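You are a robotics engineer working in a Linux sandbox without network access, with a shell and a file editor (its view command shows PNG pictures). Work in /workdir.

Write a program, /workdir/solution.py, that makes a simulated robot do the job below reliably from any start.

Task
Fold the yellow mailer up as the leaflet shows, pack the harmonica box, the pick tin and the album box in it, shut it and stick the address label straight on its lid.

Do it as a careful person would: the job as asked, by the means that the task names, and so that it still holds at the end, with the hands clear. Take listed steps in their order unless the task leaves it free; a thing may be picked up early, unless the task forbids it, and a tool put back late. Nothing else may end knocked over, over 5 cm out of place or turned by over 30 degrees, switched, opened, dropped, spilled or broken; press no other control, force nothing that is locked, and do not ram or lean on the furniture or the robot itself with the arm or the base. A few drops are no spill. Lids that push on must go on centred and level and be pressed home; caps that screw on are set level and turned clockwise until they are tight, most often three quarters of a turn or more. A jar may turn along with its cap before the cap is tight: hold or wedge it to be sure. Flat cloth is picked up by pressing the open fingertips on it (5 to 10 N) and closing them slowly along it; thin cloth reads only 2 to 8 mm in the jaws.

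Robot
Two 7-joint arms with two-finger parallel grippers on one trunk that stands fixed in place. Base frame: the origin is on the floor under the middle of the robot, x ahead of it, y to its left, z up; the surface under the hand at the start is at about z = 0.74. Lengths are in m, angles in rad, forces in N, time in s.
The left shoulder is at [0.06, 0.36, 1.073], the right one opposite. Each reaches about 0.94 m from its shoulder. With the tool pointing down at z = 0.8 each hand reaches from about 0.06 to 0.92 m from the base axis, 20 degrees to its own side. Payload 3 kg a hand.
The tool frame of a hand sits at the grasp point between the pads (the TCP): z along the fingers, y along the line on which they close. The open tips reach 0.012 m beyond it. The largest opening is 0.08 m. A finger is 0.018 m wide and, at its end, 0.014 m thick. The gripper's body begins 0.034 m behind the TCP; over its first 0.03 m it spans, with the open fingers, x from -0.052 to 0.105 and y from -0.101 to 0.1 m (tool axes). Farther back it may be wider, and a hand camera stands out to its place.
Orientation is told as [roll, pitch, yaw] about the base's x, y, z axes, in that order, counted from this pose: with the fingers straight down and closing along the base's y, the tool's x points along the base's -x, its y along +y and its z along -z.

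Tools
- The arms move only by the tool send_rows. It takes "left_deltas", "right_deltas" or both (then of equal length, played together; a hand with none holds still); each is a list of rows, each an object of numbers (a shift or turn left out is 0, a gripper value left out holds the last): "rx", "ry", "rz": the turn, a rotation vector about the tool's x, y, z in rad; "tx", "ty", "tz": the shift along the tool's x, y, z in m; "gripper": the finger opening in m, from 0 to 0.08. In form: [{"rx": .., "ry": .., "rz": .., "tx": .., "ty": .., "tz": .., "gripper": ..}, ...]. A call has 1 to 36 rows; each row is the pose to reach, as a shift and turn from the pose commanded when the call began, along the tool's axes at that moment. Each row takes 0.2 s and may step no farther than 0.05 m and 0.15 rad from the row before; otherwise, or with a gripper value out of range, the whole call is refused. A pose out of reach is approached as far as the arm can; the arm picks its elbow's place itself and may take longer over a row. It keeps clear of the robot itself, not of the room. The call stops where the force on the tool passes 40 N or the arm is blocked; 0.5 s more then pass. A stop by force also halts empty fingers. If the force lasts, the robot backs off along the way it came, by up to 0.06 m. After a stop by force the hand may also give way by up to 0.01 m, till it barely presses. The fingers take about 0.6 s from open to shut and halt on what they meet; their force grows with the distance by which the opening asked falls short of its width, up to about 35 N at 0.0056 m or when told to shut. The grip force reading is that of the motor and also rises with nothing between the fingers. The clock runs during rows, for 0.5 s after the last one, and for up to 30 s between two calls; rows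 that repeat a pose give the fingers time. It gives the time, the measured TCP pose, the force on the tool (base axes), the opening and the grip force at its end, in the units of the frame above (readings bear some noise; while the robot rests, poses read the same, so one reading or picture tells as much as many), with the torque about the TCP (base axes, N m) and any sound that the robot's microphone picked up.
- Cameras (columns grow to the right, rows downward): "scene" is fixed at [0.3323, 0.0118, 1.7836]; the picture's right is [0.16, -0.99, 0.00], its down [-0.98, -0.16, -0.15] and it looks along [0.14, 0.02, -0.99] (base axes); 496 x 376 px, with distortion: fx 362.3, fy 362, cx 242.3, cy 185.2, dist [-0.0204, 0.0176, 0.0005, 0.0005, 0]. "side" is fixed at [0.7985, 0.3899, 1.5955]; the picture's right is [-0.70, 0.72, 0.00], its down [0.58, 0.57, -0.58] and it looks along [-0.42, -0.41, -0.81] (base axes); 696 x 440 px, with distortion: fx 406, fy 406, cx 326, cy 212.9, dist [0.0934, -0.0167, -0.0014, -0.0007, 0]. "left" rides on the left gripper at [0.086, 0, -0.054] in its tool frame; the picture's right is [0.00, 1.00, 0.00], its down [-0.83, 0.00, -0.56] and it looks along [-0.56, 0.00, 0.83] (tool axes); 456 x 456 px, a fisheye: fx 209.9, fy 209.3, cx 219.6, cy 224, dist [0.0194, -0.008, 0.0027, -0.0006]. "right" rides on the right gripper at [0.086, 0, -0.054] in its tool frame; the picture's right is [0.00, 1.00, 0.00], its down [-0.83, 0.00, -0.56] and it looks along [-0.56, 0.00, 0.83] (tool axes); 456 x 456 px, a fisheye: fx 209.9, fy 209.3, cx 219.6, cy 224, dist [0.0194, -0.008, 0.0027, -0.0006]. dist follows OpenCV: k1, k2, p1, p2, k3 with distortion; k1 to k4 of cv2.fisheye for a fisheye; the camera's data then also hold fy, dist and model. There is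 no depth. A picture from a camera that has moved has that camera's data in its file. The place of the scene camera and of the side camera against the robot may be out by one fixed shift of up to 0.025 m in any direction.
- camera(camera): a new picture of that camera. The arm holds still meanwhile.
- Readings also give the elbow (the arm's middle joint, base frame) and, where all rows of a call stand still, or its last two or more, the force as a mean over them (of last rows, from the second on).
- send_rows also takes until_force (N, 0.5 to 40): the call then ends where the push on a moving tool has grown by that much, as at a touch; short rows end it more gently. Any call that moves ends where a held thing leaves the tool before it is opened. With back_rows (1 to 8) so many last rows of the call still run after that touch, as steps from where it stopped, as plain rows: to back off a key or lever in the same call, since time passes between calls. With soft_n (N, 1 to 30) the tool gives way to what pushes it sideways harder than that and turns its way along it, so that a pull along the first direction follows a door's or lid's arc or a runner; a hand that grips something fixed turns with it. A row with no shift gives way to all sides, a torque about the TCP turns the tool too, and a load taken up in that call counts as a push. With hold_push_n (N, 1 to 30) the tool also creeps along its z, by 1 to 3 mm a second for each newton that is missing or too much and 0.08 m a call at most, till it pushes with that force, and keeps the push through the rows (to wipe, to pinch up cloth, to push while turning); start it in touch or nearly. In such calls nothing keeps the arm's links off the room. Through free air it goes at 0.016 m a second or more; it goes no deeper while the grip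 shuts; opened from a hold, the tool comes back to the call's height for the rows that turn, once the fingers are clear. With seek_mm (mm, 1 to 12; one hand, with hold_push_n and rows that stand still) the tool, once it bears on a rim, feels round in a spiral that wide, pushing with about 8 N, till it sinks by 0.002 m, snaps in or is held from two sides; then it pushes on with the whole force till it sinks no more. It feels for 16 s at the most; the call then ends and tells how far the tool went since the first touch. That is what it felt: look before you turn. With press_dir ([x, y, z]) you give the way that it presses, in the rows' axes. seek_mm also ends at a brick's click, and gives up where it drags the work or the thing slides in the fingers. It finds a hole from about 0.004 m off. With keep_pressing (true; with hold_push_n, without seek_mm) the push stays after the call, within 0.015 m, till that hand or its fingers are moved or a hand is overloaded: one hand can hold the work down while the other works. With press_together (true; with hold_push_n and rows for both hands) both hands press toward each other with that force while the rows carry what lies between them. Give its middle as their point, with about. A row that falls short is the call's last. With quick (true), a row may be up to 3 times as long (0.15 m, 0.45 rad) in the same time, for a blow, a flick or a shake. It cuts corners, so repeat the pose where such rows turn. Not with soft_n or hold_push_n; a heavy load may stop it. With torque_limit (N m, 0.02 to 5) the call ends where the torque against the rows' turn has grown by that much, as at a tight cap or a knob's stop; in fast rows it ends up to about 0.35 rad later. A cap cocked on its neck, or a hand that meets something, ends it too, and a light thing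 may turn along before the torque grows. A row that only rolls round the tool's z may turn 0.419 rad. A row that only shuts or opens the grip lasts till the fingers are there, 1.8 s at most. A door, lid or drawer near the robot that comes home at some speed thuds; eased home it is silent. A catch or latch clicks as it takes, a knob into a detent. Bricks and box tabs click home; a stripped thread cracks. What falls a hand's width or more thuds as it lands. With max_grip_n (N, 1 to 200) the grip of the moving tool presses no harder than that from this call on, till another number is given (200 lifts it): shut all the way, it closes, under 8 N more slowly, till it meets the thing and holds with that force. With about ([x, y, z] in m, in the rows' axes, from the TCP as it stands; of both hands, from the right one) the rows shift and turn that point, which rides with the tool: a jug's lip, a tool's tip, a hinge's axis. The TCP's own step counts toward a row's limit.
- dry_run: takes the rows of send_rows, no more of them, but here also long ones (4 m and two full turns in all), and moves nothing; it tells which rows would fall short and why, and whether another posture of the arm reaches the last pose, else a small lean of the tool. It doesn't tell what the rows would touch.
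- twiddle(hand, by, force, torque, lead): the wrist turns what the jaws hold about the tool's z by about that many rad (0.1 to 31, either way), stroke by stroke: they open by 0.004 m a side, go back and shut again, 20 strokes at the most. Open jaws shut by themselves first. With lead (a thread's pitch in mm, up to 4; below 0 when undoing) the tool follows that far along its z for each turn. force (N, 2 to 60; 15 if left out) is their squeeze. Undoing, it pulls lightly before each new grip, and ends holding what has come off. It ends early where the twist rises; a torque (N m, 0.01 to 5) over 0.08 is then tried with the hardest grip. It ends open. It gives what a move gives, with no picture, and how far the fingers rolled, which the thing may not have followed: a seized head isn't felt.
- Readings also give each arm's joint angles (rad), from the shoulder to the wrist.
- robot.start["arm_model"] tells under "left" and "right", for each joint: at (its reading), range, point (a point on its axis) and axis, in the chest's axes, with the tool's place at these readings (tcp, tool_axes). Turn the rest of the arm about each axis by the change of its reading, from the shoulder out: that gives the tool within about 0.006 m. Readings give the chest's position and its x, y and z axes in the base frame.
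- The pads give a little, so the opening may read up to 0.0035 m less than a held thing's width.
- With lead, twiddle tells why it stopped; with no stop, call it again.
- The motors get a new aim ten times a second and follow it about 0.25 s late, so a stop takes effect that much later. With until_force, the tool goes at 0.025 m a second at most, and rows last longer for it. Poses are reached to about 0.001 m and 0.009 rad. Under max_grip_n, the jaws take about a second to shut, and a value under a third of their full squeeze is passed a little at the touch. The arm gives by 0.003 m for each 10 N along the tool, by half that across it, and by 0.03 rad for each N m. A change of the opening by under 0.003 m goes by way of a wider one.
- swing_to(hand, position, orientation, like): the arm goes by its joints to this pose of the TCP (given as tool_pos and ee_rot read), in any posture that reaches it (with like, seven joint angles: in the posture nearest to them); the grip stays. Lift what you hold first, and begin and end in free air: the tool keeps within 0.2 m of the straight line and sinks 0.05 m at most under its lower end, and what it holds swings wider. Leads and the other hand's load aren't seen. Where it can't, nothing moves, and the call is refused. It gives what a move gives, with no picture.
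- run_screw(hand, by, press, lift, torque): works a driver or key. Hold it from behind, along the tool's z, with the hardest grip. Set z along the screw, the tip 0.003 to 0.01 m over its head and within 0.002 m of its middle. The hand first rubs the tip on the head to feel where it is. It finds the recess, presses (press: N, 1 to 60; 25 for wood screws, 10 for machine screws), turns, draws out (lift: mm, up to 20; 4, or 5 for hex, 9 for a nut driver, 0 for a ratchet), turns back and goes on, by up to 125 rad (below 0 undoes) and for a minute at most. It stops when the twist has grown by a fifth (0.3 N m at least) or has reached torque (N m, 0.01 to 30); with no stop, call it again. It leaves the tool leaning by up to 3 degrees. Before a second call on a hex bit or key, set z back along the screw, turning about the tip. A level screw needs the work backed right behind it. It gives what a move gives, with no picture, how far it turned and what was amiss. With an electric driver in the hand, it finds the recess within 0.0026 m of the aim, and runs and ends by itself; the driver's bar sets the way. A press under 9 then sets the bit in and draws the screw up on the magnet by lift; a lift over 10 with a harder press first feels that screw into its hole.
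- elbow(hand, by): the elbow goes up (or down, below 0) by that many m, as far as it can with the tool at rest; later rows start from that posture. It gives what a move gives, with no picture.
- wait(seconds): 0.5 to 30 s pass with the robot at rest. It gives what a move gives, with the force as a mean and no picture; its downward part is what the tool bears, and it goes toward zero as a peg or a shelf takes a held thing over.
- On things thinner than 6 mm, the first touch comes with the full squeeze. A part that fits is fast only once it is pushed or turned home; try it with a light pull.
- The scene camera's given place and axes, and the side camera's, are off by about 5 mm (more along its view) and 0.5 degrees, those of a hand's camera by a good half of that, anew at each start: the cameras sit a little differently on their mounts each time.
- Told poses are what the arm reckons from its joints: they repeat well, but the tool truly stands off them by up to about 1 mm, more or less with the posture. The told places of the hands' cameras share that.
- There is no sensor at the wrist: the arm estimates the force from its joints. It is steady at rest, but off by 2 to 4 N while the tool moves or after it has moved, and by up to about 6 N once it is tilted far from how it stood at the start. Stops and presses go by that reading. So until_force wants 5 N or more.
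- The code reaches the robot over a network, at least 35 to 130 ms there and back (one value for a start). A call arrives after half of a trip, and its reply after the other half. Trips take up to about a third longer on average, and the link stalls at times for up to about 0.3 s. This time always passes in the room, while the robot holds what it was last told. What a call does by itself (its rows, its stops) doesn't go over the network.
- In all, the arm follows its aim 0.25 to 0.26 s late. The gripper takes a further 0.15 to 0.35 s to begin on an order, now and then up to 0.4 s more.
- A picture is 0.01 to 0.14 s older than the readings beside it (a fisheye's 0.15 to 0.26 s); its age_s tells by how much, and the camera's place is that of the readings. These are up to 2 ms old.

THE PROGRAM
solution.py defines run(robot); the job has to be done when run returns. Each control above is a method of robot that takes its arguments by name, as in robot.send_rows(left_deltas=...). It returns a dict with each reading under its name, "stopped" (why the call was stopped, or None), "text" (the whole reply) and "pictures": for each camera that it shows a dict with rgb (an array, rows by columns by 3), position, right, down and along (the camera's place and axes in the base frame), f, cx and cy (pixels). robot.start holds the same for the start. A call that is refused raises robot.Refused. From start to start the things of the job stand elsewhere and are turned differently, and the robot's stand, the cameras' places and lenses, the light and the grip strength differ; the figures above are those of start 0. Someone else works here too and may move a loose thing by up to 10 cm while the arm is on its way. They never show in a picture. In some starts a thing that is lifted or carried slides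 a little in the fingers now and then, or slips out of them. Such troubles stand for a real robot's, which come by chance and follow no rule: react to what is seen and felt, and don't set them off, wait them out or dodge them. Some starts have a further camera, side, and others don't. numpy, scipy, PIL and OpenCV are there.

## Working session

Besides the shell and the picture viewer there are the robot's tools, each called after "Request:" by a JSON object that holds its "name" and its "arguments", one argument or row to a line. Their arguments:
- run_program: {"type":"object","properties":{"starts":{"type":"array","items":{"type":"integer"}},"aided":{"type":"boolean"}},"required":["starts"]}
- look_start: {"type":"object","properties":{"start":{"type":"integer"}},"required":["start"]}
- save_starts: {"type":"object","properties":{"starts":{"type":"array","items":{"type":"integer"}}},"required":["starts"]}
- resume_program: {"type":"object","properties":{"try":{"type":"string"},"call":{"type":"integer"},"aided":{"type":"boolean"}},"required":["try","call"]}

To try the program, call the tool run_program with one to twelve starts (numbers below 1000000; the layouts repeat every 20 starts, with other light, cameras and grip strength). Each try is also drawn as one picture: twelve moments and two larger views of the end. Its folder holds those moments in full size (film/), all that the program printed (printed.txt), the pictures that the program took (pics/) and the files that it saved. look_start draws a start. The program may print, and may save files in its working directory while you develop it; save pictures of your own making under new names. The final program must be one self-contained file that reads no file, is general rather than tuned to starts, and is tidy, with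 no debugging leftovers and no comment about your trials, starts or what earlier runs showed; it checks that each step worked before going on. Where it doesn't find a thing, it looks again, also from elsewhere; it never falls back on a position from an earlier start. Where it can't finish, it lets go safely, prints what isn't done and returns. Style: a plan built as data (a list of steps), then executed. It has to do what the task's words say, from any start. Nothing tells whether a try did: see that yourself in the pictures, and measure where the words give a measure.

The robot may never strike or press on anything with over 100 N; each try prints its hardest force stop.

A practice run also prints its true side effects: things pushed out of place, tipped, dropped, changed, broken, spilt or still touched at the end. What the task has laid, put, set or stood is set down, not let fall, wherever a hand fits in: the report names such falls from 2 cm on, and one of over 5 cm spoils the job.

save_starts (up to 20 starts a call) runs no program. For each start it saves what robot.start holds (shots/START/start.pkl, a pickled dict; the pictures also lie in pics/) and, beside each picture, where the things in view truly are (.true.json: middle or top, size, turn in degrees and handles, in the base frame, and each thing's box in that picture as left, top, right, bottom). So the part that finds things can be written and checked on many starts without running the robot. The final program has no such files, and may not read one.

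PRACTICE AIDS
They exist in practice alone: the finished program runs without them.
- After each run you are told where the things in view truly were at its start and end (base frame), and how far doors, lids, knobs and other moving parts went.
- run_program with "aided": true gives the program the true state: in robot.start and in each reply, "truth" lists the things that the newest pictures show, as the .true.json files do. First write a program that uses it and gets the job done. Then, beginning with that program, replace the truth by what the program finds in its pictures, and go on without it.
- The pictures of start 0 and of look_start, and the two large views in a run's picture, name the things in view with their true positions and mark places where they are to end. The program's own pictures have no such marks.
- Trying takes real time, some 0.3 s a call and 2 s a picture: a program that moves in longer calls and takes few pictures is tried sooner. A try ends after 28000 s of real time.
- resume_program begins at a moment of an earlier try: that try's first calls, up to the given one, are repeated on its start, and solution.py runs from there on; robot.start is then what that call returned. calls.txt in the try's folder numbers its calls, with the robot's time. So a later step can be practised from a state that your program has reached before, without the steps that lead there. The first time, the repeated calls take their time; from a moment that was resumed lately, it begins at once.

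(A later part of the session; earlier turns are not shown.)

```bash
cd /workdir && cat p/6_fold.py
```

```text
# ---------------------------------------------------------------- folding
# A crease springs back by about a third, so each is folded well beyond square and held there.

SET_TIME = 5
FRONT_HINGE, BACK_HINGE = np.array([0, -56.5, 1.5]), np.array([0, 56.5, 1.5])
SIDE_FINGER = (0, 47, 12)


def slide_blank(job, goal):
    """Slide and turn the flat blank with a shut fingertip in each of two opposite notches."""
    arms, route, levels = job.arms, blank_route(job.box, goal), dict.fromkeys(HANDS, 0)

    def stretch(notch):
        """As much of the route as keeps the left hand's notch on the left and within its reach."""
        return list(takewhile(lambda frame: (frame.axes @ notch)[1] > 56 and reach(LEFT, frame.world(notch)) < 775, route))

    def merit(notch, azimuths):
        bodies = ground(HAND, [Frame(*job.box.world(SIDE[hand] * notch)[:2], azimuths[hand]) for hand in HANDS], 12)
        return min(len(stretch(notch)), 7), -(bodies & job.obstacles).sum(), len(stretch(notch))

    def finger(frame, hand, gap=1.0, height=1.1):
        axes = down(azimuths[hand] - frame.yaw)
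        spot = (137, 58) + np.abs(axes[:2, :2]) @ (8.5, 13.5) + gap
        return frame((*(SIDE[hand] * np.sign(notch[:2]) * spot), levels[hand] + height), axes)

    notch, azimuths = max(((np.array([x, y, 0]), {LEFT: azimuth, RIGHT: 180}) for azimuth in (180, 220, 140)
                           for x in (148, -148) for y in (71, -71)), key=lambda choice: merit(*choice))
    frames = stretch(notch)
    need(frames, "the blank is out of reach")
    arms.travel({hand: finger(frames[0], hand, 9, 8) for hand in HANDS})
    arms.move({hand: finger(frames[0], hand, 9, -1.5) for hand in HANDS}, 1)
    levels.update({hand: arms.lag(hand)[2] - 1.5 for hand in HANDS})
    need(max(levels.values()) < 2, "a fingertip stands on the blank")
    arms.move({hand: [finger(frames[0], hand, 9), finger(frames[0], hand)] for hand in HANDS}, 3)
    job.carried_to = frames[-1]
    arms.move({hand: [finger(frame, hand) for frame in frames] for hand in HANDS}, 11)
    arms.move({hand: [finger(frames[-1], hand, 7), finger(frames[-1], hand, 7, 20)] for hand in HANDS}, 8)


def raise_front_wall(job):
    """Hold the base down, pick the wall's edge up by friction, get a finger under it and fold it over."""
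    arms, box = job.arms, job.box

    def holder(height):
        return box((0, 48, height), rx(-22) @ down(90), (8, 0, 12), 70)

    def picker(y, z, roll=0):
        return box((-25, y, z), rz(-5) @ ry(roll) @ down(-90), (-8.5, 25, 12), 40)

    def lifter(y, z, depth=0, tilt=0, roll=9):
        return box((25, y, z), rz(3) @ rx(tilt) @ ry(roll) @ down(-90), (-8.5, -25, 12 - depth))

    def under(angle, depth, tilt, roll, push):
        c, s = cos_sin(angle)
        return lifter(edge + 71 * (1 - c) + push, 1.5 + 71 * s, depth, tilt, roll)

    arms.travel({RIGHT: holder(30), LEFT: picker(-134, 27)})
    arms.move({RIGHT: holder(8), LEFT: picker(-134, 5)}, 8)
    arms.move({RIGHT: holder(-3), LEFT: picker(-134, -1.5)}, 1.5)
    level = arms.lag(LEFT)[2] - 1.2
    arms.move({LEFT: [picker(-134, level), picker(-124, level)]}, 1.5)
    edge = -124 + (arms.lag(LEFT) @ box.axes)[1]
    arms.move({LEFT: [picker(edge + 3, level), picker(edge + 4, level + 9.5, 9)]}, 2)
    arms.move({LEFT: lifter(edge + 4, level + 1.6)}, 2, 2.9)
    arms.move({LEFT: [under(10, 9, 8, 9, 3), under(16, 11, 18, 9, 2), under(25, 14, 25, 9, 0)]}, 3)
    arms.move({LEFT: [under(40, 18, 25, 5, -1), under(60, 20, 25, 0, -1)]
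               + [on_front(box, angle) for angle in (80, 100, 115, 131)]}, 6)
    arms.wait(SET_TIME)
    arms.move({LEFT: [on_front(box, angle) for angle in (110, 85, 60)] + [box((0, -150, 150), down(-90))]}, 15)


def on_front(box, angle, tilt=27, height=56, x=0):
    """Fingertips on the outside of the front wall."""
    return box(FRONT_HINGE + rx(-angle) @ (x, -height, -1.5), rx(tilt) @ down(-90), (-8.5, 0, 12))


def break_back_crease(job):
    """Hold the back wall flat and swing the base up by the front wall, so that this crease gives and no other."""
    arms, box = job.arms, job.box

    def pinch(base=0, lean=14):
        return box(BACK_HINGE + rx(-base) @ (0, -113, 0) + rx(lean) @ (25, 0, 55), rx(lean) @ down(0), TCP)

    def holder(y, z):
        return box((0, y, z), rx(-50) @ down(-90), (-8, 0, 12), 70)

    arms.travel({LEFT: box((25, -85, 150), rx(14) @ down(0), TCP, 60), RIGHT: holder(190, 150)})
    arms.move({LEFT: pinch(), RIGHT: holder(88, 10)}, 25)
    arms.pinch_card(LEFT, "front wall")
    arms.move({RIGHT: holder(88, -3)}, 2)
    arms.move({LEFT: [pinch(angle) for angle in np.linspace(0, 72, 8)]}, 8)
    arms.wait(4)
    arms.move({LEFT: [pinch(angle) for angle in (60, 48, 35)]}, 10)
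    arms.move({RIGHT: [holder(88, 30), holder(130, 130), holder(200, 220)]}, 15)
    arms.move({LEFT: [pinch(24), pinch(12), pinch(), pinch(0, 0), pinch(0, -15), pinch(0, -33)]}, 10)
    arms.wait(4)
    arms.move({LEFT: [pinch(0, -15), pinch(0, 0), pinch()]}, 10)
    arms.grip(LEFT, 60)


def hold_side_chain(arms, box, hand, other_goal):
    """Press the near side wall flat on the table, while the other hand gets ready."""
    def holder(height):
        return box((172, 0, height), ry(22) @ down(0), (8, 0, 12), 76)
    arms.travel({hand: holder(35), OTHER[hand]: other_goal})
    arms.move({hand: holder(10)}, 9)
    arms.move({hand: holder(-3)}, 2)


def raise_back_wall(job):
    """Get under the lid's end, lift it upright and fold the back wall over."""
    arms, box = job.arms, job.box

    def behind(angle, height, tilt):
        corner = 8.5 * np.clip((180 - tilt - angle) / 10, -1, 1)
        return box(BACK_HINGE + rx(angle) @ (45, height, -1.5), rx(-tilt) @ down(-90), (corner, 0, 12))

    hold_side_chain(arms, box, LEFT, behind(35, 310, 60))
    arms.move({RIGHT: [behind(15, 290, 70), behind(13, 240, 72)]}, 25)
    arms.move({RIGHT: [behind(25, 205, 75), behind(42, 172, 78), behind(60, 170, 78), behind(78, 170, 78),
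                       behind(84, 64, 75), behind(100, 65, 57)]}, 15)
    arms.move({RIGHT: [behind(*spot, 45) for spot in np.linspace((112, 67), (146, 53), 4)]}, 6)
    arms.wait(SET_TIME + 1)
    arms.move({RIGHT: [behind(120, 60, 50), behind(100, 60, 60), behind(82, 66, 75), behind(76, 190, 78),
                       behind(62, 290, 40)]}, 15)


def square_front_wall(job):
    """Fold the front wall nearly flat on the base, so that it comes to rest upright."""
    arms, box = job.arms, job.box
    push = partial(on_front, box, height=62, x=-35)
    ready = box((-35, -150, 130), down(-90))
    hold_side_chain(arms, box, RIGHT, ready)
    arms.move({LEFT: push(45, height=72)}, 25)
    arms.move({LEFT: [push(angle, height=58) for angle in (60, 80, 100, 120)] + [push(135, 20)]}, 8)
    arms.move({LEFT: [push(145, 15), push(160, 15)]}, 1.2)
    arms.wait(SET_TIME + 1)
    arms.move({LEFT: [push(angle, 20) for angle in (140, 120, 100, 80, 65)] + [ready]}, 8)


def front_corner(box, lift=0, lean=0):
    """A pinch on the left end of the front wall."""
    return box(FRONT_HINGE + rx(lean) @ (-66, 0, 56.5) + (0, 0, lift), rx(lean) @ ry(-22) @ down(180), TCP)


def take_front_corner(arms, box, hand):
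    arms.travel({hand: front_corner(box, 60)._replace(opening=60)})
    arms.move({hand: front_corner(box)}, 20)
    arms.pinch_card(hand, "front wall")


def front_middle(box, lift=0, y=0):
    """A pinch on the front wall that keeps the hand between the lid's wings."""
    return box(FRONT_HINGE + (-30, y, 56 + lift), down(180), TCP)


def take_front_middle(job):
    arms, box, y = job.arms, job.box, -62 * cos_sin(job.fold("front"))[0]
    arms.travel({LEFT: front_middle(box, 60, -80)._replace(opening=44)})
    arms.move({LEFT: [front_middle(box, 40, y), front_middle(box, 0, y)]}, 20)
    arms.move({LEFT: front_middle(box)._replace(opening=20)}, 8)
    arms.pinch_card(LEFT, "front wall")


def leave_front_middle(arms, box):
    arms.grip(LEFT, 40)
    arms.move({LEFT: [front_middle(box, 37), front_middle(box, 60, -100)]}, 20)


def bring_mailer(job, name):
    """Move the mailer to a station: slid while it is flat, carried by its front wall later."""
    arms, goal = job.arms, job.stations[name]
    if job.fold("front") < 45:
        return slide_blank(job, goal)
    job.stand_aside(RIGHT)
    take_front_middle(job)
    job.carried_to = goal
    arms.move({LEFT: [front_middle(frame, 3) for frame in frames_between(job.box, goal)]}, 16)
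    arms.move({LEFT: front_middle(goal)}, 1.5)
    leave_front_middle(arms, goal)


def fold_ears(job, hand):
    """Fold in both ears on this hand's side while the other hand holds the front wall."""
    arms, box, holder = job.arms, job.box.mirror(hand == LEFT), OTHER[hand]

    def on_front_ear(angle, z=53):
        return box(rz(angle) @ (40, -11, z) + (85, -56.5, 0), down(-90), SIDE_FINGER, 80)

    def from_side(x, near, far, z=16):
        return box((x, (near + far) / 2, z), ry(55) @ down(180), opening=far - near)

    take_front_corner(arms, box, holder)
    arms.travel({hand: on_front_ear(-50, 100)})
    arms.move({hand: on_front_ear(-50)}, 20)
    arms.move({hand: [on_front_ear(angle) for angle in np.linspace(-25, 158, 9)]}, 8)
    arms.wait(SET_TIME)
    arms.move({hand: [on_front_ear(133), on_front_ear(108), on_front_ear(83), on_front_ear(83, 100)]}, 10)
    arms.move({hand: [box((210, 0, 150), ry(20) @ down(225)), from_side(195, -2, 72, 80), from_side(155, -2, 72, 20)]})
    arms.move({hand: [from_side(x, -2, far) for x, far in ((133, 72), (133, 58), (131, 44), (122, 28), (109, 22), (87, 22))]}, 5)
    arms.move({hand: [from_side(85, 22, 22)] * 3 + [from_side(64, 23, 23), from_side(64, 35, 35)]}, 5)
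    arms.wait(SET_TIME)
    arms.move({hand: [from_side(64, 23, 23), from_side(105, 23, 23), from_side(195, 23, 23, 80)]}, 10)
    arms.move({hand: box((250, 0, 200), ry(20) @ down(225)), holder: front_corner(box, lean=-1.5)})
    arms.grip(holder, 50)


def on_flap(box, back, lid=0, flap=0, out=0, tip=0, pivot=0):
    """A pinch on the flap at these fold angles, with the mailer tipped about a line at x = pivot."""
    point = BACK_HINGE + rx(back) @ ((-52 - pivot, 71, 0) + rx(lid) @ ((0, 109.5, 0) + rx(flap) @ (0, 49.5 + out, 0)))
    return box(ry(-tip) @ point + (pivot, 0, 0), ry(-tip) @ rx(back + lid + flap - 90) @ ry(-10) @ down(180), TCP)


def take_flap(job, box, hand):
    """Put the open jaws over the flap, wherever it leans, and shut them while righting it."""
    angles, upright = [job.fold(name) for name in ("back", "lid", "flap")], on_flap(box, 85)
    job.arms.travel({hand: Pose(on_flap(box, *angles, out=50).point, upright.axes, 76)})
    job.arms.move({hand: Pose(on_flap(box, *angles).point, upright.axes)}, 15)
    job.arms.move({hand: upright._replace(opening=14)}, 10)
    job.arms.pinch_card(hand, "flap")


def roll_side(job, hand):
    """Raise this hand's side wall, roll it over the ears and press its tabs home."""
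    arms, box, holder = job.arms, job.box.mirror(hand == LEFT), OTHER[hand]
    pivot, full_tip = (-89.5, 27) if job.fold(f"{holder} outer") > 45 else (-236, 19)

    def tipped(part):
        return on_flap(box, 82, 1, 1, tip=part * full_tip, pivot=pivot)

    def outer_face(x, z, tilt, opening=0):
        return box((x, -12, z), ry(tilt) @ down(-90), (0, opening / 2 + 14, 12), opening)

    def under(part, angle, radius, tilt):
        x, _, z = ry(-part * full_tip) @ (ry(-angle) @ (radius, 0, 0) + (88 - pivot, 0, 0))
        return outer_face(x + pivot, z, tilt)

    def astride(x, z, tilt, opening):
        return box((x, -12, z), ry(tilt) @ down(-90), (0, -opening / 2, 12), opening)

    def over(x, z, opening=None):
        return box((x, -12, z), down(-90), opening=opening)

    take_flap(job, box, holder)
    arms.clicks = 0
    arms.travel({hand: outer_face(250, 190, 30)})
    arms.move({holder: [tipped(0), tipped(0.5), tipped(1)],
               hand: [outer_face(250, 180, 35), outer_face(260, 160, 50), under(1, -9, 185, 72)]}, 20)
    arms.move({hand: under(1, -9, 130, 72)}, 15)
    lowering = ((1, 0, 130, 72), (0.75, 12, 130, 68), (0.5, 26, 128, 60), (0.25, 42, 126, 50), (0, 58, 124, 40))
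    arms.move({holder: [tipped(row[0]) for row in lowering], hand: [under(*row) for row in lowering]}, 8, 4.6)
    arms.move({hand: [under(0, 75, 120, 30), under(0, 92, 116, 20)]}, 10)
    # With the back wall leaning, its ear lifts the wall top so that the tabs pass over the base.
    arms.move({holder: on_flap(box, 78)}, 5)
    arms.move({hand: [outer_face(68, 112, 20), outer_face(52, 110, 20, 76)]}, 6)
    for stage in ((118, 58, 35, 74), (92, 58, 35, 45), (91, 50, 15, 36), (91, 39, 3, 30), (90, 39, 0, 14)):
        arms.move({hand: astride(*stage)}, 3, 3.4)
    arms.move({hand: over(84.5, 37, 8)}, hold=15)
    arms.move({hand: over(74, 37, 34)}, 5, hold=2)
    arms.move({holder: on_flap(box, 89, 1.3, 1.3)}, 5)
    arms.move({hand: over(84, 33, 12)}, 3)
    need(arms.grip(hand, 0, hold=8, max_grip_n=7) < 14, "the side wall does not close")
    for height in (27, 24, 21, 19):
        arms.move({hand: over(84, height)}, 1, hold=5)
    arms.move({hand: over(84, 31, 22)}, hold=5, max_grip_n=200)
    arms.move({hand: over(84, 19)}, 1, hold=8)
    job.latched.update([hand] if arms.clicks else [])
    arms.move({hand: over(84, 33)}, 3)
    arms.grip(hand, 30)
    arms.move({holder: on_flap(box, 87)}, 5)
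    arms.move({hand: [over(84, 95), box((215, -40, 170), down(-90))]}, 20)
    arms.grip(holder, 60)


def fold_wing(job, hand):
    """Fold in the lid's wing on this hand's side while the other hand holds the flap."""
    arms, box, holder = job.arms, job.box.mirror(hand == LEFT), OTHER[hand]
    axes = ry(25) @ down(-90)

    def on_wing(angle, radius=48):
        return box(rz(-angle) @ (radius, 11, 142) + (77, 61, 0), axes, SIDE_FINGER)

    clear = box((200, -10, 175), axes, SIDE_FINGER, 80)
    take_flap(job, box, holder)
    arms.travel({hand: clear})
    arms.move({hand: [on_wing(-25, 100), on_wing(-20, 52)], holder: on_flap(box, 88)})
    arms.move({hand: [on_wing(*spot) for spot in np.linspace((0, 52), (166, 44), 8)]}, 7)
    arms.wait(SET_TIME)
    arms.move({hand: [on_wing(141), on_wing(116), on_wing(86), clear]}, 10)
    arms.grip(holder, 60)


def bend_lid_back(job):
    """Lay the lid back out of the hands' way, which also creases the flap."""
    arms, box, mirrored = job.arms, job.box, job.box.mirror()
    take_front_middle(job)
    take_flap(job, mirrored, RIGHT)
    arms.move({RIGHT: [on_flap(mirrored, 88, 2 - angle, angle) for angle in np.linspace(10, 95, 8)]}, 6)
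    arms.wait(SET_TIME)
    arms.move({RIGHT: [on_flap(mirrored, 88, 2 - angle, angle) for angle in (80, 66, 52)]}, 8)
    arms.grip(RIGHT, 50)
    leave_front_middle(arms, box)


LID_HINGE = BACK_HINGE + (0, 0, 71)


def raise_lid(job):
    """Push the lid upright from behind while the front wall is held."""
    arms, box = job.arms, job.box.mirror()

    def behind(angle, height, tilt):
        return box(LID_HINGE + (0, 2, 0) + rx(angle) @ (0, 1.5, height), rx(-tilt) @ down(180), (0, -54, 12), 80)

    take_front_middle(job)
    arms.travel({RIGHT: box((0, 260, 220), rx(-30) @ down(180))})
    arms.move({RIGHT: behind(-68, 122, 52)})
    arms.move({RIGHT: [behind(angle, 98, 62) for angle in (-55, -40, -25, -10, 3)]}, 6)
    arms.wait(4)
    arms.move({RIGHT: box((0, 190, 140), rx(-50) @ down(180))}, 8)
    leave_front_middle(arms, job.box)


def shut_lid(job):
    """Steer the flap in behind the front wall, with the other hand as a backstop, and press the lid down."""
    arms, box = job.arms, job.box.mirror()

    def backstop(angle, low=17):
        """One finger on the back wall, the other on the lid."""
        c, s = cos_sin(angle)
        along = np.sqrt(80 ** 2 - (low * s) ** 2) - low * c
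        tilt = np.degrees(np.arctan2(along * c + low, along * s))
        return box(LID_HINGE + (0, 2, 1 - low), rx(-tilt) @ down(180), (0, 40, 12), 80)

    def on_lid(angle):
        return box(LID_HINGE + rx(angle) @ (0, 1.5, 86), rx(-2) @ down(180), (0, -47, 12), 80)

    def steer(lid, flap, tilt, along=38, off=0):
        corner = 8.5 * np.clip((90 + tilt - lid - flap) / 10, -1, 1)
        point = LID_HINGE + rx(lid) @ ((0, 0, 109.5) + rx(flap) @ (0, 1.5 + off, along + 8.5 + corner))
        return box(point, rx(tilt) @ down(-90), (corner, 0, 12), 50)

    lid, flap = job.fold("lid"), job.fold("flap")
    arms.travel({RIGHT: box((0, 190, 140), rx(-50) @ down(180), opening=80), LEFT: steer(lid, flap, 0, 53, 22)})
    arms.move({RIGHT: box((0, 110, 70), rx(-58) @ down(180), (0, 40, 12))})
    arms.move({LEFT: [steer(lid, flap, 0), steer(10, 60, 0), steer(24, 72, 5), steer(34, 86, 15)]}, 6)
    arms.move({RIGHT: backstop(34)}, 6)
    arms.move({LEFT: [steer(40, 102, 25), steer(46, 116, 32)], RIGHT: [backstop(40), backstop(46)]}, 3)
    arms.move({LEFT: [steer(54, 116, 35), steer(60, 116, 35), steer(60, 114, 35, off=3)],
               RIGHT: [backstop(54), backstop(61), backstop(70)]}, 3)
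    arms.move({LEFT: [steer(60, 114, 35, 36, 28), box((0, -200, 170), down(-90))]}, 10)
    arms.move({RIGHT: [backstop(78, 14), on_lid(90)]}, 2)
    arms.move({RIGHT: on_lid(93)}, 1)
    arms.wait(SET_TIME + 1)
    arms.move({RIGHT: box((0, 15, 110), down(180))}, 5)
```

```bash
cd /workdir && cat p/1_geom.py p/3_arms.py
```

```text
"""Fold the yellow mailer, pack three things in it, shut it and stick the label on its lid.

Lengths are in mm and angles in degrees; heights count from the table top.
The mailer's frame sits under the middle of its base, with y toward the lid's hinge.
"""
import re
from collections import namedtuple
from contextlib import suppress
from functools import partial
from itertools import takewhile

import cv2
import numpy as np
from scipy.optimize import least_squares
from scipy.spatial.transform import Rotation

LEFT, RIGHT = HANDS = ("left", "right")
OTHER = {LEFT: RIGHT, RIGHT: LEFT}
SIDE = {LEFT: 1, RIGHT: -1}
TABLE = np.array([0.0, 0.0, 740.0])


class Setback(Exception):
    """A step did not go as it should."""


def need(condition, trouble):
    if not condition:
        raise Setback(trouble)


# ---------------------------------------------------------------- poses

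Pose = namedtuple("Pose", "point axes opening", defaults=[None])
TCP, TIP = (0, 0, 0), (0, 0, 12)
FLIP_X, FLIP_Y = np.diag([-1.0, 1, 1]), np.diag([1.0, -1, 1])


def cos_sin(angle):
    return np.cos(np.radians(angle)), np.sin(np.radians(angle))


def wrap(angle, period=360):
    return (angle + period / 2) % period - period / 2


def rx(angle):
    c, s = cos_sin(angle)
    return np.array([[1, 0, 0], [0, c, -s], [0, s, c]])


def ry(angle):
    c, s = cos_sin(angle)
    return np.array([[c, 0, s], [0, 1, 0], [-s, 0, c]])


def rz(angle):
    c, s = cos_sin(angle)
    return np.array([[c, -s, 0], [s, c, 0], [0, 0, 1]])


def down(azimuth):
    """Tool axes with the fingers straight down and the hand camera toward this azimuth."""
    return rz(azimuth) @ np.diag([1.0, -1, -1])


class Frame:
    """A level frame on the table. In a mirrored one, a motion serves the other side."""

    def __init__(self, x, y, yaw, mirrored=False):
        self.x, self.y, self.yaw, self.mirrored = x, y, yaw, mirrored
        self.origin = np.array([x, y, 0.0])
        self.axes = rz(yaw) @ FLIP_X if mirrored else rz(yaw)

    @classmethod
    def of(cls, state):
        return cls(state["x"], state["y"], state["yaw"])

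    def mirror(self, mirrored=True):
        return Frame(self.x, self.y, self.yaw, mirrored)

    def world(self, points):
        return np.asarray(points, float) @ self.axes.T + self.origin

    def local(self, points):
        return (np.asarray(points, float) - self.origin) @ self.axes

    def __call__(self, point, axes, at=TIP, opening=None):
        """The pose that puts the tool's point `at` on a point of this frame."""
        flip = FLIP_Y if self.mirrored else np.eye(3)
        return Pose(self.world(point - axes @ np.array(at, float)), self.axes @ axes @ flip, opening)

    def toward(self, goal, part, pivot=(0, 0, 0)):
        """The frame part of the way to goal, with the pivot on a straight line."""
        yaw = self.yaw + part * wrap(goal.yaw - self.yaw)
        point = (1 - part) * self.world(pivot) + part * goal.world(pivot)
        return Frame(*(point - rz(yaw) @ pivot)[:2], yaw, self.mirrored)


# ---------------------------------------------------------------- shapes

def rectangle(x0, x1, y0, y1):
    return [(x0, y0), (x1, y0), (x1, y1), (x0, y1)]


def symmetric(half):
    """An outline from its half at positive x."""
    return half + [(-x, y) for x, y in reversed(half)]


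class Plate:
    """A convex plate that may fold on its parent; folds lists the edges that are creases."""

    def __init__(self, corners, folds=(), parent=None, hinge=(0, 0), turn=None, step=7):
        self.corners, self.folds, self.parent, self.turn = corners, folds, parent, turn
        self.hinge = np.array([*hinge, 0.0])
        starts = np.c_[corners, np.zeros(len(corners))]
        runs = np.roll(starts, -1, 0) - starts
        lengths = np.linalg.norm(runs, axis=1)
        normals = np.cross(runs, [0, 0, 1]) / lengths[:, None]
        self.normals = normals * np.sign(normals[0] @ (starts[0] - starts.mean(0)))
        self.limits = (self.normals * starts).sum(1)
        counts = np.ceil(lengths / step).astype(int)
        edge = np.repeat(np.arange(len(corners)), counts)
        along = np.concatenate([(np.arange(n) + 0.5) / n for n in counts])
        self.rim = starts[edge] + along[:, None] * runs[edge]
        self.outward, self.creased = self.normals[edge], np.isin(edge, folds)


class Shape:
    """Hinged plates of one thickness. A state holds x, y, z, yaw and the plates' angles."""

    def __init__(self, plates, thickness, tint, solid=False):
        self.plates, self.half, self.tint, self.solid = plates, thickness / 2, tint, solid
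        self.creased = np.concatenate([p.creased for p in plates.values()])

    def placed(self, state):
        """The origin and axes of each plate's middle plane."""
        axes = rz(state["yaw"]) @ rx(state.get("pitch", 0)) @ ry(state.get("roll", 0))
        places = {None: (np.array([state["x"], state["y"], state.get("z", 0) + self.half]), axes)}
        for name, plate in self.plates.items():
            origin, axes = places[plate.parent]
            turned = axes @ plate.turn(state[name]) if state.get(name) else axes
            places[name] = origin + (axes - turned) @ plate.hinge, turned
        del places[None]
        return places

    def rims(self, state):
        return [self.plates[name].rim @ axes.T + origin for name, (origin, axes) in self.placed(state).items()]

    def first_hit(self, places, eye, points):
        """How far behind each point the ray from the eye first meets a plate."""
        rays = points - eye
        nearest = np.full(len(points), np.inf)
        for name, (origin, axes) in places.items():
            plate, start, run = self.plates[name], (eye - origin) @ axes, rays @ axes
            part = -start[2] / (run[:, 2] + 1e-9)
            inside = ((start + part[:, None] * run) @ plate.normals.T < plate.limits).all(1)
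            nearest = np.where(inside & (part > 0), np.minimum(nearest, part), nearest)
        return (nearest - 1) * np.linalg.norm(rays, axis=1)

    def edges(self, state, eye):
        """For each rim point: whether it shows, where exactly, which way is out, and whether card lies behind it."""
        places = self.placed(state)
        rim = np.vstack(self.rims(state))
        outward = np.vstack([p.outward @ places[n][1].T for n, p in self.plates.items()])
        face = np.vstack([np.tile(places[n][1][:, 2], (len(p.rim), 1)) for n, p in self.plates.items()])
        sight = (eye - rim) / np.linalg.norm(eye - rim, axis=1, keepdims=True)
        face *= np.sign((face * sight).sum(1, keepdims=True))
        facing, edgewise = (face * sight).sum(1, keepdims=True), (outward * sight).sum(1, keepdims=True)
        across = (facing * outward - edgewise * face) / np.hypot(facing, edgewise)
        if self.solid:
            return np.ones(len(rim), bool), -np.sign(edgewise) * face * self.half, across, np.zeros(len(rim), bool)
        offset = self.half * np.where(self.creased[:, None], across, face)
        bare = self.first_hit(places, eye, rim + offset - across) > -2
        behind = self.first_hit(places, eye, rim + offset + 4.5 * across)
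        outline = bare & (facing[:, 0] > 0.12) & np.isinf(behind)
        beside = self.first_hit(places, eye, rim - 6 * across)
        cut = (~self.creased & (edgewise[:, 0] > 0.6) & np.isfinite(behind + beside) & (behind > 12)
               & (self.first_hit(places, eye, rim + outward) > -2))
        return outline | cut, np.where(cut[:, None], self.half * across, offset), across, cut


def mailer_plates():
    plates = {
        "base": Plate(rectangle(-88, 88, -56.5, 56.5), range(4)),
        "front": Plate(rectangle(-85, 85, -127.5, -56.5), (1, 2, 3), "base", (0, -56.5), lambda a: rx(-a)),
        "back": Plate(rectangle(-85, 85, 56.5, 127.5), range(4), "base", (0, 56.5), rx),
        "lid": Plate(rectangle(-77, 77, 127.5, 237), range(4), "back", (0, 127.5), rx),
        "flap": Plate(symmetric([(72, 237), (72, 287), (66, 297.5), (55, 301.5)]), [7], "lid", (0, 237), rx),
    }
    ear = [(85, 60), (137, 60), (137, 110.5), (112, 124), (85, 126)]
    wing = [(77, 130), (95, 134), (110, 143), (125, 157), (138.5, 176), (138.5, 209), (77, 230)]
    for side, sign in ((LEFT, -1), (RIGHT, 1)):
        for name, corners, folds, parent in (
                ("front ear", [(x, -y) for x, y in ear], [4], "front"),
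                ("back ear", ear, [4], "back"),
                ("outer", rectangle(88, 159.3, -58, 58), (1, 3), "base"),
                ("top", rectangle(159.3, 166.2, -54, 54), (1, 3), f"{side} outer"),
                ("inner", [(166.2, -54), (236, -52), (236, 52), (166.2, 54)], [3], f"{side} top"),
                ("wing", wing, [6], "lid")):
            corners = [(sign * x, y) for x, y in corners]
            plates[f"{side} {name}"] = Plate(corners, folds, parent, corners[0], lambda a, s=sign: ry(-s * a))
    return plates


def yellowness(rgb):
    return rgb @ np.float32([0, 1, -1.25])


def redness(rgb):
    """Nil on the table and on the card, in light and shade alike, and high on the things to pack."""
    return rgb @ np.float32([230, -352, 145]) / (rgb.sum(-1) + 45)


def whiteness(rgb):
    return rgb[..., 2]


Item = namedtuple("Item", "length width height colour")
ITEMS = {"pick tin": Item(57, 44, 16, "orange"),
         "album box": Item(85, 40, 16, "purple"),
         "harmonica box": Item(106, 32, 20, "red")}
MAILER = Shape(mailer_plates(), 3, yellowness)
LABEL = Shape({"label": Plate(rectangle(-31.5, 31.5, -44.7, 44.7), step=3)}, 0, whiteness, solid=True)
SHAPES = {name: Shape({name: Plate(rectangle(-l / 2, l / 2, -w / 2, w / 2), step=3)}, h, redness, solid=True)
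          for name, (l, w, h, _) in ITEMS.items()}
FEEDER_TOP = 75
FEEDER = rectangle(-60, 60, -20, 98)


# ---------------------------------------------------------------- moving

WORLD = Frame(0, 0, 0)
HIGH = 320
SHOULDER = {hand: np.array([60.0, 360 * SIDE[hand]]) for hand in HANDS}


def reach(hand, points):
    return np.linalg.norm(np.asarray(points)[..., :2] - SHOULDER[hand], axis=-1)


def bearing(hand, point):
    """How far the arm turns inward to reach a point."""
    x, y = point[:2] - SHOULDER[hand]
    return -SIDE[hand] * np.degrees(np.arctan2(y, x))


def within_reach(hand, point, least, most):
    """The nearest spot that lies so far from the shoulder."""
    radius = reach(hand, point)
    return SHOULDER[hand] + (point[:2] - SHOULDER[hand]) * np.clip(radius, least, most) / radius


def wrist_roll(hand, pose):
    """How far the wrist is rolled from the middle of its range."""
    azimuth = np.degrees(np.arctan2(pose.axes[1, 0], pose.axes[0, 0]))
    return wrap(azimuth - SIDE[hand] * (135 - bearing(hand, pose.point)))


def turn_between(a, b):
    return Rotation.from_matrix(a.axes.T @ b.axes).as_rotvec()


def blend(a, b, part):
    axes = a.axes @ Rotation.from_rotvec(part * turn_between(a, b)).as_matrix()
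    return Pose(a.point + part * (b.point - a.point), axes, a.opening + part * (b.opening - a.opening))


def shifted(pose, shift):
    return pose._replace(point=pose.point + shift)


def at_height(pose, height):
    return shifted(pose, (0, 0, height + TIP[2] - pose.point[2]))


class Arms:
    """Moves the hands along lists of poses, and keeps the newest readings."""

    def __init__(self, robot):
        self.robot, self.reading = robot, robot.wait(seconds=0.5)
        self.aim, self.clicks = {hand: self.pose(hand) for hand in HANDS}, 0

    def pose(self, hand):
        axes = Rotation.from_euler("xyz", self.reading[f"{hand}_ee_rot"]).as_matrix() @ down(180)
        return Pose(1000 * np.array(self.reading[f"{hand}_tool_pos"]) - TABLE, axes,
                    np.clip(1000 * self.reading[f"{hand}_gripper_width"], 0, 80))

    def lag(self, hand):
        """How far what the hand presses on keeps it from its aim."""
        return self.pose(hand).point - self.aim[hand].point

    def course(self, paths, step, turn):
        """Rows of poses that take each hand through its path, in step with the other."""
        rows = [{hand: self.aim[hand] for hand in paths}]
        for k in range(max(map(len, paths.values()))):
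            legs = {}
            for hand, path in paths.items():
                a, b = rows[-1][hand], path[min(k, len(path) - 1)]
                legs[hand] = a, b._replace(opening=a.opening if b.opening is None else b.opening)
            count = max(max(np.linalg.norm(b.point - a.point) / step, abs(b.opening - a.opening) / step,
                            np.degrees(np.linalg.norm(turn_between(a, b))) / turn, 1) for a, b in legs.values())
            rows += [{hand: blend(*leg, part) for hand, leg in legs.items()}
                     for part in np.linspace(0, 1, int(np.ceil(count)) + 1)[1:]]
        return rows[1:]

    def delta(self, hand, pose):
        aim = self.aim[hand]
        values = np.r_[(pose.point - aim.point) @ aim.axes / 1000, turn_between(aim, pose), pose.opening / 1000]
        return dict(zip(("tx", "ty", "tz", "rx", "ry", "rz", "gripper"), map(float, values)))

    def play(self, rows, **options):
        while rows:
            batch = rows[:36]
            deltas = {f"{hand}_deltas": [self.delta(hand, row[hand]) for row in batch] for hand in batch[0]}
            self.reading = self.robot.send_rows(**deltas, **options)
            self.clicks += self.reading["text"].count("click")
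            stopped = self.reading["stopped"] or ""
            last_row = re.search(r"row (\d+)", stopped)
            done = np.clip(int(last_row[1]), 1, len(batch)) if last_row else len(batch)
            self.aim.update(batch[done - 1])
            if stopped or "out of reach" in self.reading["text"]:
                short = max(np.linalg.norm(self.lag(hand)) for hand in batch[0])
                self.aim.update({hand: self.pose(hand)._replace(opening=self.aim[hand].opening) for hand in batch[0]})
                need("left the tool" in stopped or not stopped and short < 5, stopped or "a pose was out of reach")
            rows = rows[done:]

    def move(self, paths, step=40, turn=8, hold=0, **options):
        """Follow the paths at so many mm and degrees a row, then hold still for some rows."""
        rows = self.course({hand: [path] if isinstance(path, Pose) else path for hand, path in paths.items()},
                           step, turn)
        self.play(rows + rows[-1:] * hold, **options)

    def travel(self, goals, step=40):
        """Cross over to above the goals at the present height, rolling each wrist the way it can, and descend."""
        paths = {}
        for hand, goal in goals.items():
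            start = self.aim[hand]
            over = shifted(goal, (0, 0, max(0, start.point[2] - goal.point[2])))
            roll = wrist_roll(hand, over) - wrist_roll(hand, start)
            paths[hand] = [Pose((start.point + over.point) / 2, rz(roll / 2) @ start.axes), over, goal]
        self.move(paths, step)

    def grip(self, hand, opening, hold=3, **options):
        """Set the jaws and give the opening that they come to."""
        self.play([{hand: self.aim[hand]._replace(opening=opening)}] * (1 + hold), **options)
        return self.pose(hand).opening

    def pinch_card(self, hand, name):
        need(1 < self.grip(hand, 0) < 6, f"the {name} is not in the jaws")

    def set_down(self, hand, lowest):
        """Lower the hand till what it holds bears on something."""
        with suppress(Setback):
            self.move({hand: at_height(self.aim[hand], lowest)}, 2, until_force=7)

    def wait(self, seconds):
        self.reading = self.robot.wait(seconds=seconds)

    def swing(self, hand, pose, posture):
        """Go by the joints to a pose, in about this posture turned toward it."""
        like = np.array(posture) + np.radians([bearing(hand, pose.point)] + [0] * 6)
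        self.reading = self.robot.swing_to(
            hand=hand, position=((pose.point + TABLE) / 1000).tolist(), like=like.tolist(),
            orientation=Rotation.from_matrix(pose.axes @ down(180)).as_euler("xyz").tolist())
        self.aim[hand] = (self.pose(hand) if self.reading["stopped"] else pose)._replace(opening=self.aim[hand].opening)
        need(not self.reading["stopped"], self.reading["stopped"])

    def stand(self, hand, x, y):
        """Go high over a spot, with the elbow up and the camera toward the robot."""
        pose = WORLD((x, y, HIGH), down(180))
        if not np.allclose(pose.point, self.aim[hand].point):
            self.swing(hand, pose, (0, -0.35, 0, 2.45, 0, 1.05, 0))
```

```bash
cd /workdir && cat p/4_room.py p/5_job.py p/9_plan.py
```

```text
# ---------------------------------------------------------------- room to work

BLANK_MIDDLE = (0, 55, 0)
BLANK = [plate.corners for plate in MAILER.plates.values()]
HAND = [rectangle(-35, 35, -112, 112), rectangle(-125, 125, -30, 30)]

# A station is a place of the mailer: where the arms like it, how far from there they still manage, the yaws
# that do, what must lie on the table, and the room that the mailer and the hands take up near the table.
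Station = namedtuple("Station", "best limits yaws footing room")


def circle(x, y, radius):
    return np.transpose(cos_sin(np.arange(0, 360, 15))) * radius + (x, y)


STATIONS = {
    "walls": Station((460, 0), (430, 540, -150, 90), [180], rectangle(-100, 190, -150, 130),
                     [circle(0, 55, 260), rectangle(-125, 125, -270, 330)]),
    "sides": Station((500, -30), (480, 560, -200, 90), [-90], rectangle(-200, 200, -90, 90),
                     [circle(0, 0, 200), rectangle(-335, 335, -115, 140), rectangle(-375, 375, -50, 40),
                      rectangle(-40, 40, 0, 270)]),
    "lid": Station((470, -40), (430, 540, -200, 60), [180], rectangle(-110, 110, -90, 110),
                   [rectangle(-150, 150, -260, 270)]),
}


def ground(outlines, frames, margin=0):
    """A map of the ground that outlines cover in any of the frames."""
    bare = np.ones(MAP.shape[:2], np.uint8)
    for frame in frames:
        for outline in outlines:
            cells = (frame.world(np.c_[outline, np.zeros(len(outline))])[:, :2] - MAP_CORNER) / CELL
            cv2.fillPoly(bare, [np.round(cells[:, ::-1]).astype(np.int32)], 0)
    return cv2.distanceTransform(bare, cv2.DIST_L2, 5) <= margin / CELL


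def item_ground(items, margin):
    covers = [ground([SHAPES[name].plates[name].corners], [Frame.of(state)], margin) for name, state in items.items()]
    return np.any(covers + [np.zeros(MAP.shape[:2])], 0)


def frames_between(start, goal, pivot=(0, 0, 0), count=8):
    return [start.toward(goal, part, pivot) for part in np.linspace(0, 1, count + 1)]


def find_obstacles(views, table, mailer, items, label):
    """A map of what stands on the table besides the mailer and the things to pack."""
    free = (from_above(views, "table", 0) > 0.15) | ground(BLANK, [Frame.of(mailer)], 12) | item_ground(items, 20)
    things = cv2.morphologyEx(cv2.erode(table, np.ones((7, 7))) * ~free, cv2.MORPH_OPEN, np.ones((7, 7)))
    return (things > 0) | ground([FEEDER, LABEL.plates["label"].corners], [Frame.of(label)], 5)


def place_station(station, table, obstacles):
    """The frame of a station that keeps clear of the obstacles and is easiest on the arms."""
    x, y = np.moveaxis(MAP, -1, 0)
    x0, x1, y0, y1 = station.limits
    effort = np.where((x >= x0) & (x <= x1) & (y >= y0) & (y <= y1), np.linalg.norm(MAP - station.best, axis=2), np.inf)
    crowding = np.clip(1 - cv2.distanceTransform(np.uint8(~obstacles), cv2.DIST_L2, 5) * CELL / 35, 0, 1) ** 2
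    costs = [effort + 3 * abs(yaw - station.yaws[0]) + 10 * correlate(crowding, stencil(station.room, yaw, 400))
             + 5 * correlate(1 - table, stencil([station.footing], yaw, 400)) for yaw in station.yaws]
    turn, row, column = np.unravel_index(np.argmin(costs), np.shape(costs))
    return Frame(*MAP[row, column], station.yaws[turn])


def blank_route(start, goal):
    """The flat blank first slides to the station, where it has room to turn."""
    middle = goal.world(BLANK_MIDDLE) - start.axes @ BLANK_MIDDLE
    there = Frame(*middle[:2], start.yaw)
    return frames_between(start, there, count=4) + frames_between(there, goal, BLANK_MIDDLE, 24)[1:]


def work_ground(stations):
    """A map of the ground that the things to pack must keep off from the first station on."""
    walls, sides = stations["walls"], stations["sides"]
    return (ground(BLANK + [rectangle(-70, 70, -200, 0)], [walls], 15)
            | ground([rectangle(-238, 238, -58, 58), rectangle(-140, 140, -90, 90)], frames_between(walls, sides), 15)
            | ground([rectangle(-285, 285, -70, 135), rectangle(-195, 195, -150, 240)], [sides]))


def parking_place(name, table, taken, obstacles, others, liked):
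    """The frame nearest to a liked spot where the right hand can set an item down and take it up again."""
    length, width = ITEMS[name][:2]
    body = [SHAPES[name].plates[name].corners]
    fingers = [rectangle(-14, 14, -width / 2 - 30, width / 2 + 30)]
    jaws = [rectangle(-14, 14, -52, 52)]
    occupied = item_ground(others, 6)
    barred = (cv2.erode(table, np.ones((7, 7))) == 0) | taken | occupied | ground(jaws, map(Frame.of, others.values()))
    distance = np.where(np.abs(reach(RIGHT, MAP) - 525) < 235, np.linalg.norm(MAP - liked, axis=2), np.inf)
    yaws = range(180, 360, 15)
    costs = [distance + 1e4 * sum(correlate(image, stencil(outlines, yaw, 140)) for image, outlines in
                                  ((barred, body), (occupied, fingers), (obstacles, HAND))) for yaw in yaws]
    turn, row, column = np.unravel_index(np.argmin(costs), np.shape(costs))
    need(costs[turn][row, column] < 5e3, f"there is no room to put the {name} aside")
    return Frame(*MAP[row, column], yaws[turn])


# ---------------------------------------------------------------- what the robot knows

class Job:
    """The arms, and where the pictures last showed each thing."""

    def __init__(self, robot):
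        self.arms = Arms(robot)
        self.mounts = {hand: np.zeros(6) for hand in HANDS}
        self.mailer = self.label = self.table = self.obstacles = self.carried_to = None
        self.views, self.items, self.stations = [], {}, {}
        self.soft, self.latched, self.stowed = set(), set(), set()

    @property
    def box(self):
        return Frame.of(self.mailer)

    def fold(self, name):
        return self.mailer.get(name, 0)

    def view(self, hand):
        picture = self.arms.robot.camera(camera=hand)["pictures"][hand]
        return View(hand, picture, self.arms.pose(hand), self.mounts[hand])

    def rise(self):
        aims = {hand: at_height(aim, HIGH) for hand, aim in self.arms.aim.items() if aim.point[2] < HIGH}
        if aims:
            self.arms.move(aims)

    def stand_aside(self, hand):
        self.arms.stand(hand, 300, 660 * SIDE[hand])

    def stand_alone(self, hand, point):
        """Bring one hand high over a point, with the other out of its way."""
        self.stand_aside(OTHER[hand])
        self.arms.stand(hand, *within_reach(hand, point, 400, 650))

    def watch(self, x, y):
        """Look down on a spot with both hands."""
        self.rise()
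        spots = {hand: (np.clip(x - 50, 400, 600), y + 180 * SIDE[hand]) for hand in HANDS}
        for hand in sorted(HANDS, key=lambda h: np.linalg.norm(self.arms.aim[h].point[:2] - spots[OTHER[h]])):
            self.arms.stand(hand, *spots[hand])
        self.arms.play([{hand: self.arms.aim[hand]._replace(opening=0) for hand in HANDS}] * 2)
        self.views = [self.view(hand) for hand in HANDS]
        return self.views

    def search(self, spot, find):
        """Look at a spot, and from around it if need be, till find(views) gives something."""
        views = []
        for shift in ((0, 0), (110, -120), (110, 120), (-60, 0)):
            views += self.watch(*(spot[:2] + np.array(shift)))
            found = find(views)
            if found:
                self.views = views
                return found
        return None

    def look(self, hoped):
        """Find the mailer again, where hoped gives the folds that have been worked on."""
        before = self.mailer
        place = self.carried_to or self.box
        guesses = [{**before, **hoped, "x": place.x, "y": place.y, "yaw": place.yaw}, before]
        found = self.search(place.world((0, 30, 0)), lambda views: track_mailer(views, guesses, hoped, self.soft))
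        need(found, "the mailer is not to be seen")
        self.mailer, self.carried_to = found, None
        self.soft.update(hoped)

    def has_left(self, name):
        """Whether the last pictures show bare table or card where an item lay."""
        bare = from_above(self.views, "table", 10) + 0.5 * from_above(self.views, "yellow", 10) * (self.fold("front") < 10)
        return bare[item_ground({name: self.items[name]}, 0)].mean() > 0.4

    def find_again(self, name):
        """Find an item outside the mailer, in the last pictures or in more, and tell whether that worked."""
        table = self.table * ~ground([rectangle(-80, 80, -50, 50)] * len(self.latched), [self.box])
        find = partial(find_item, name=name, table=table)
        found = find(self.views) or self.search(Frame.of(self.items.get(name, self.mailer)).origin * (1, 0.5, 0), find)
        self.items.update({name: found} if found else {})
        return bool(found)


def survey(job):
    """Find everything, true up the hand cameras on the blank's outline, and lay out the stations."""
    arms = job.arms
    blank = job.search(np.array([500, 0]), find_blank)
    need(blank, "the mailer is not to be seen")
    views, middle = list(job.views), Frame.of(blank).world(BLANK_MIDDLE)
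    job.stand_aside(RIGHT)
    for hand in HANDS:
        for x, y, azimuth in ((0, 70, 90), (70, 20, 0)):
            arms.move({hand: WORLD(middle + (x, y * SIDE[hand], 210), down(azimuth * SIDE[hand]))}, hold=2)
            views.append(job.view(hand))
        job.rise()
        job.stand_aside(hand)
    job.mailer = fit(views, MAILER, blank, {"x": 20, "y": 20, "yaw": 10}, (8, 4, 2.5, 2.5), job.mounts)
    need(all(support([view], MAILER, job.mailer) > 0.6 for view in views[-4:]), "the pictures of the blank disagree")
    job.views, job.table = views, find_table(views)
    for name in ITEMS:
        need(job.find_again(name), f"the {name} is not to be seen")
    job.label = find_label(views) or job.search(np.array([550, 150]), find_label)
    need(job.label, "the label is not to be seen")
    job.obstacles = find_obstacles(views, job.table, job.mailer, job.items, job.label)
    job.stations = {name: place_station(station, job.table, job.obstacles) for name, station in STATIONS.items()}


def surveyed(job):
    return bool(job.stations)


def at_station(job, name):
    goal = job.stations[name]
    return np.linalg.norm(job.box.origin - goal.origin) < 25 and abs(wrap(job.box.yaw - goal.yaw)) < 8



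# ---------------------------------------------------------------- the plan

# A step is done when its folds rest between their least and most angles and its check holds.
# The steps that it needs are seen to before each try, since things may have been moved meanwhile.
Step = namedtuple("Step", "name act needs folds check", defaults=[(), {}, None])
Fold = namedtuple("Fold", "usual least most", defaults=[-180, 180])
TRIES = 4


def mailer_at(name):
    return Step(f"bring the mailer to where its {name} can be worked on", partial(bring_mailer, name=name),
                check=partial(at_station, name=name))


ROOM = Step("make room", clear_the_way, check=way_is_clear)
FOR_WALLS, FOR_SIDES = (ROOM, mailer_at("walls")), (ROOM, mailer_at("sides"))
FOR_PACKING, FOR_LID = [mailer_at("sides")], [mailer_at("lid")]

PLAN = [
    Step("find the things", survey, check=surveyed),
    Step("raise the front wall", raise_front_wall, FOR_WALLS, {"front": Fold(75, 50, 110)}),
    Step("crease the back wall", break_back_crease, FOR_WALLS, {"back": Fold(28, 16, 110), "front": Fold(72)}),
    Step("raise the back wall", raise_back_wall, FOR_WALLS,
         {"back": Fold(78, 66, 100), "left back ear": Fold(0), "right back ear": Fold(0)}),
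    Step("square the front wall", square_front_wall, FOR_WALLS,
         {"front": Fold(92, 85, 110), "left front ear": Fold(-26), "right front ear": Fold(-26)}),
    *[Step(f"fold in the {side} ears", partial(fold_ears, hand=side), FOR_SIDES,
           {"back": Fold(70), f"{side} front ear": Fold(94, 72, 115), f"{side} back ear": Fold(86, 72, 115)})
      for side in HANDS],
    *[Step(f"roll the {side} side wall", partial(roll_side, hand=side), FOR_SIDES,
           {"back": Fold(84), f"{side} outer": Fold(90, 82, 98), f"{side} top": Fold(90), f"{side} inner": Fold(90)},
           lambda job, side=side: side in job.latched) for side in HANDS],
    *[Step(f"fold in the {side} wing", partial(fold_wing, hand=side), FOR_SIDES, {f"{side} wing": Fold(97, 85, 125)})
      for side in HANDS],
    Step("crease the lid and its flap", bend_lid_back, FOR_SIDES, {"lid": Fold(-48, -64, -35), "flap": Fold(52)}),
    *[Step(f"pack the {name}", partial(pack, name=name), FOR_PACKING, check=partial(packed, name=name))
      for name in ITEMS],
    Step("raise the lid", raise_lid, FOR_LID, {"lid": Fold(-6, -20, 20)}),
    Step("shut the lid", shut_lid, FOR_LID, {"lid": Fold(92, 86, 100), "flap": Fold(88)}),
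    Step("stick the label on", stick_label, FOR_LID, check=labelled),
]


def is_done(job, step):
    return (all(fold.least <= job.fold(name) <= fold.most for name, fold in step.folds.items())
            and (step.check is None or step.check(job)))


def let_go(job):
    """Set down what the hands hold, ease the jaws and back out along the fingers."""
    arms = job.arms
    for hand in [hand for hand in HANDS if arms.aim[hand].point[2] < HIGH]:
        with suppress(Setback):
            width = arms.pose(hand).opening
            if width > arms.aim[hand].opening + 25:
                arms.set_down(hand, 4)
            arms.grip(hand, min(80, width + 14 * (width > arms.aim[hand].opening + 1)), max_grip_n=200)
            arms.move({hand: shifted(arms.aim[hand], -50 * arms.aim[hand].axes[:, 2])}, 10)


def carry_out(job, step):
    """Try a step till the pictures show it done."""
    for _ in range(TRIES):
        if is_done(job, step):
            return
        for needed in step.needs:
            carry_out(job, needed)
        try:
            step.act(job)
        except (Setback, job.arms.robot.Refused) as trouble:
            print(f"{step.name}: {trouble}")
            let_go(job)
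        if surveyed(job):
            job.look({name: fold.usual for name, fold in step.folds.items()})
    need(is_done(job, step), f"{TRIES} tries to {step.name} failed")


def run(robot):
    job = Job(robot)
    for number, step in enumerate(PLAN):
        try:
            carry_out(job, step)
        except (Setback, robot.Refused) as trouble:
            let_go(job)
            print(f"Could not {step.name}: {trouble}")
            print("Not done: " + "; ".join(left.name for left in PLAN[number:]))
            return
    print("The mailer is folded, packed, shut and labelled.")
```

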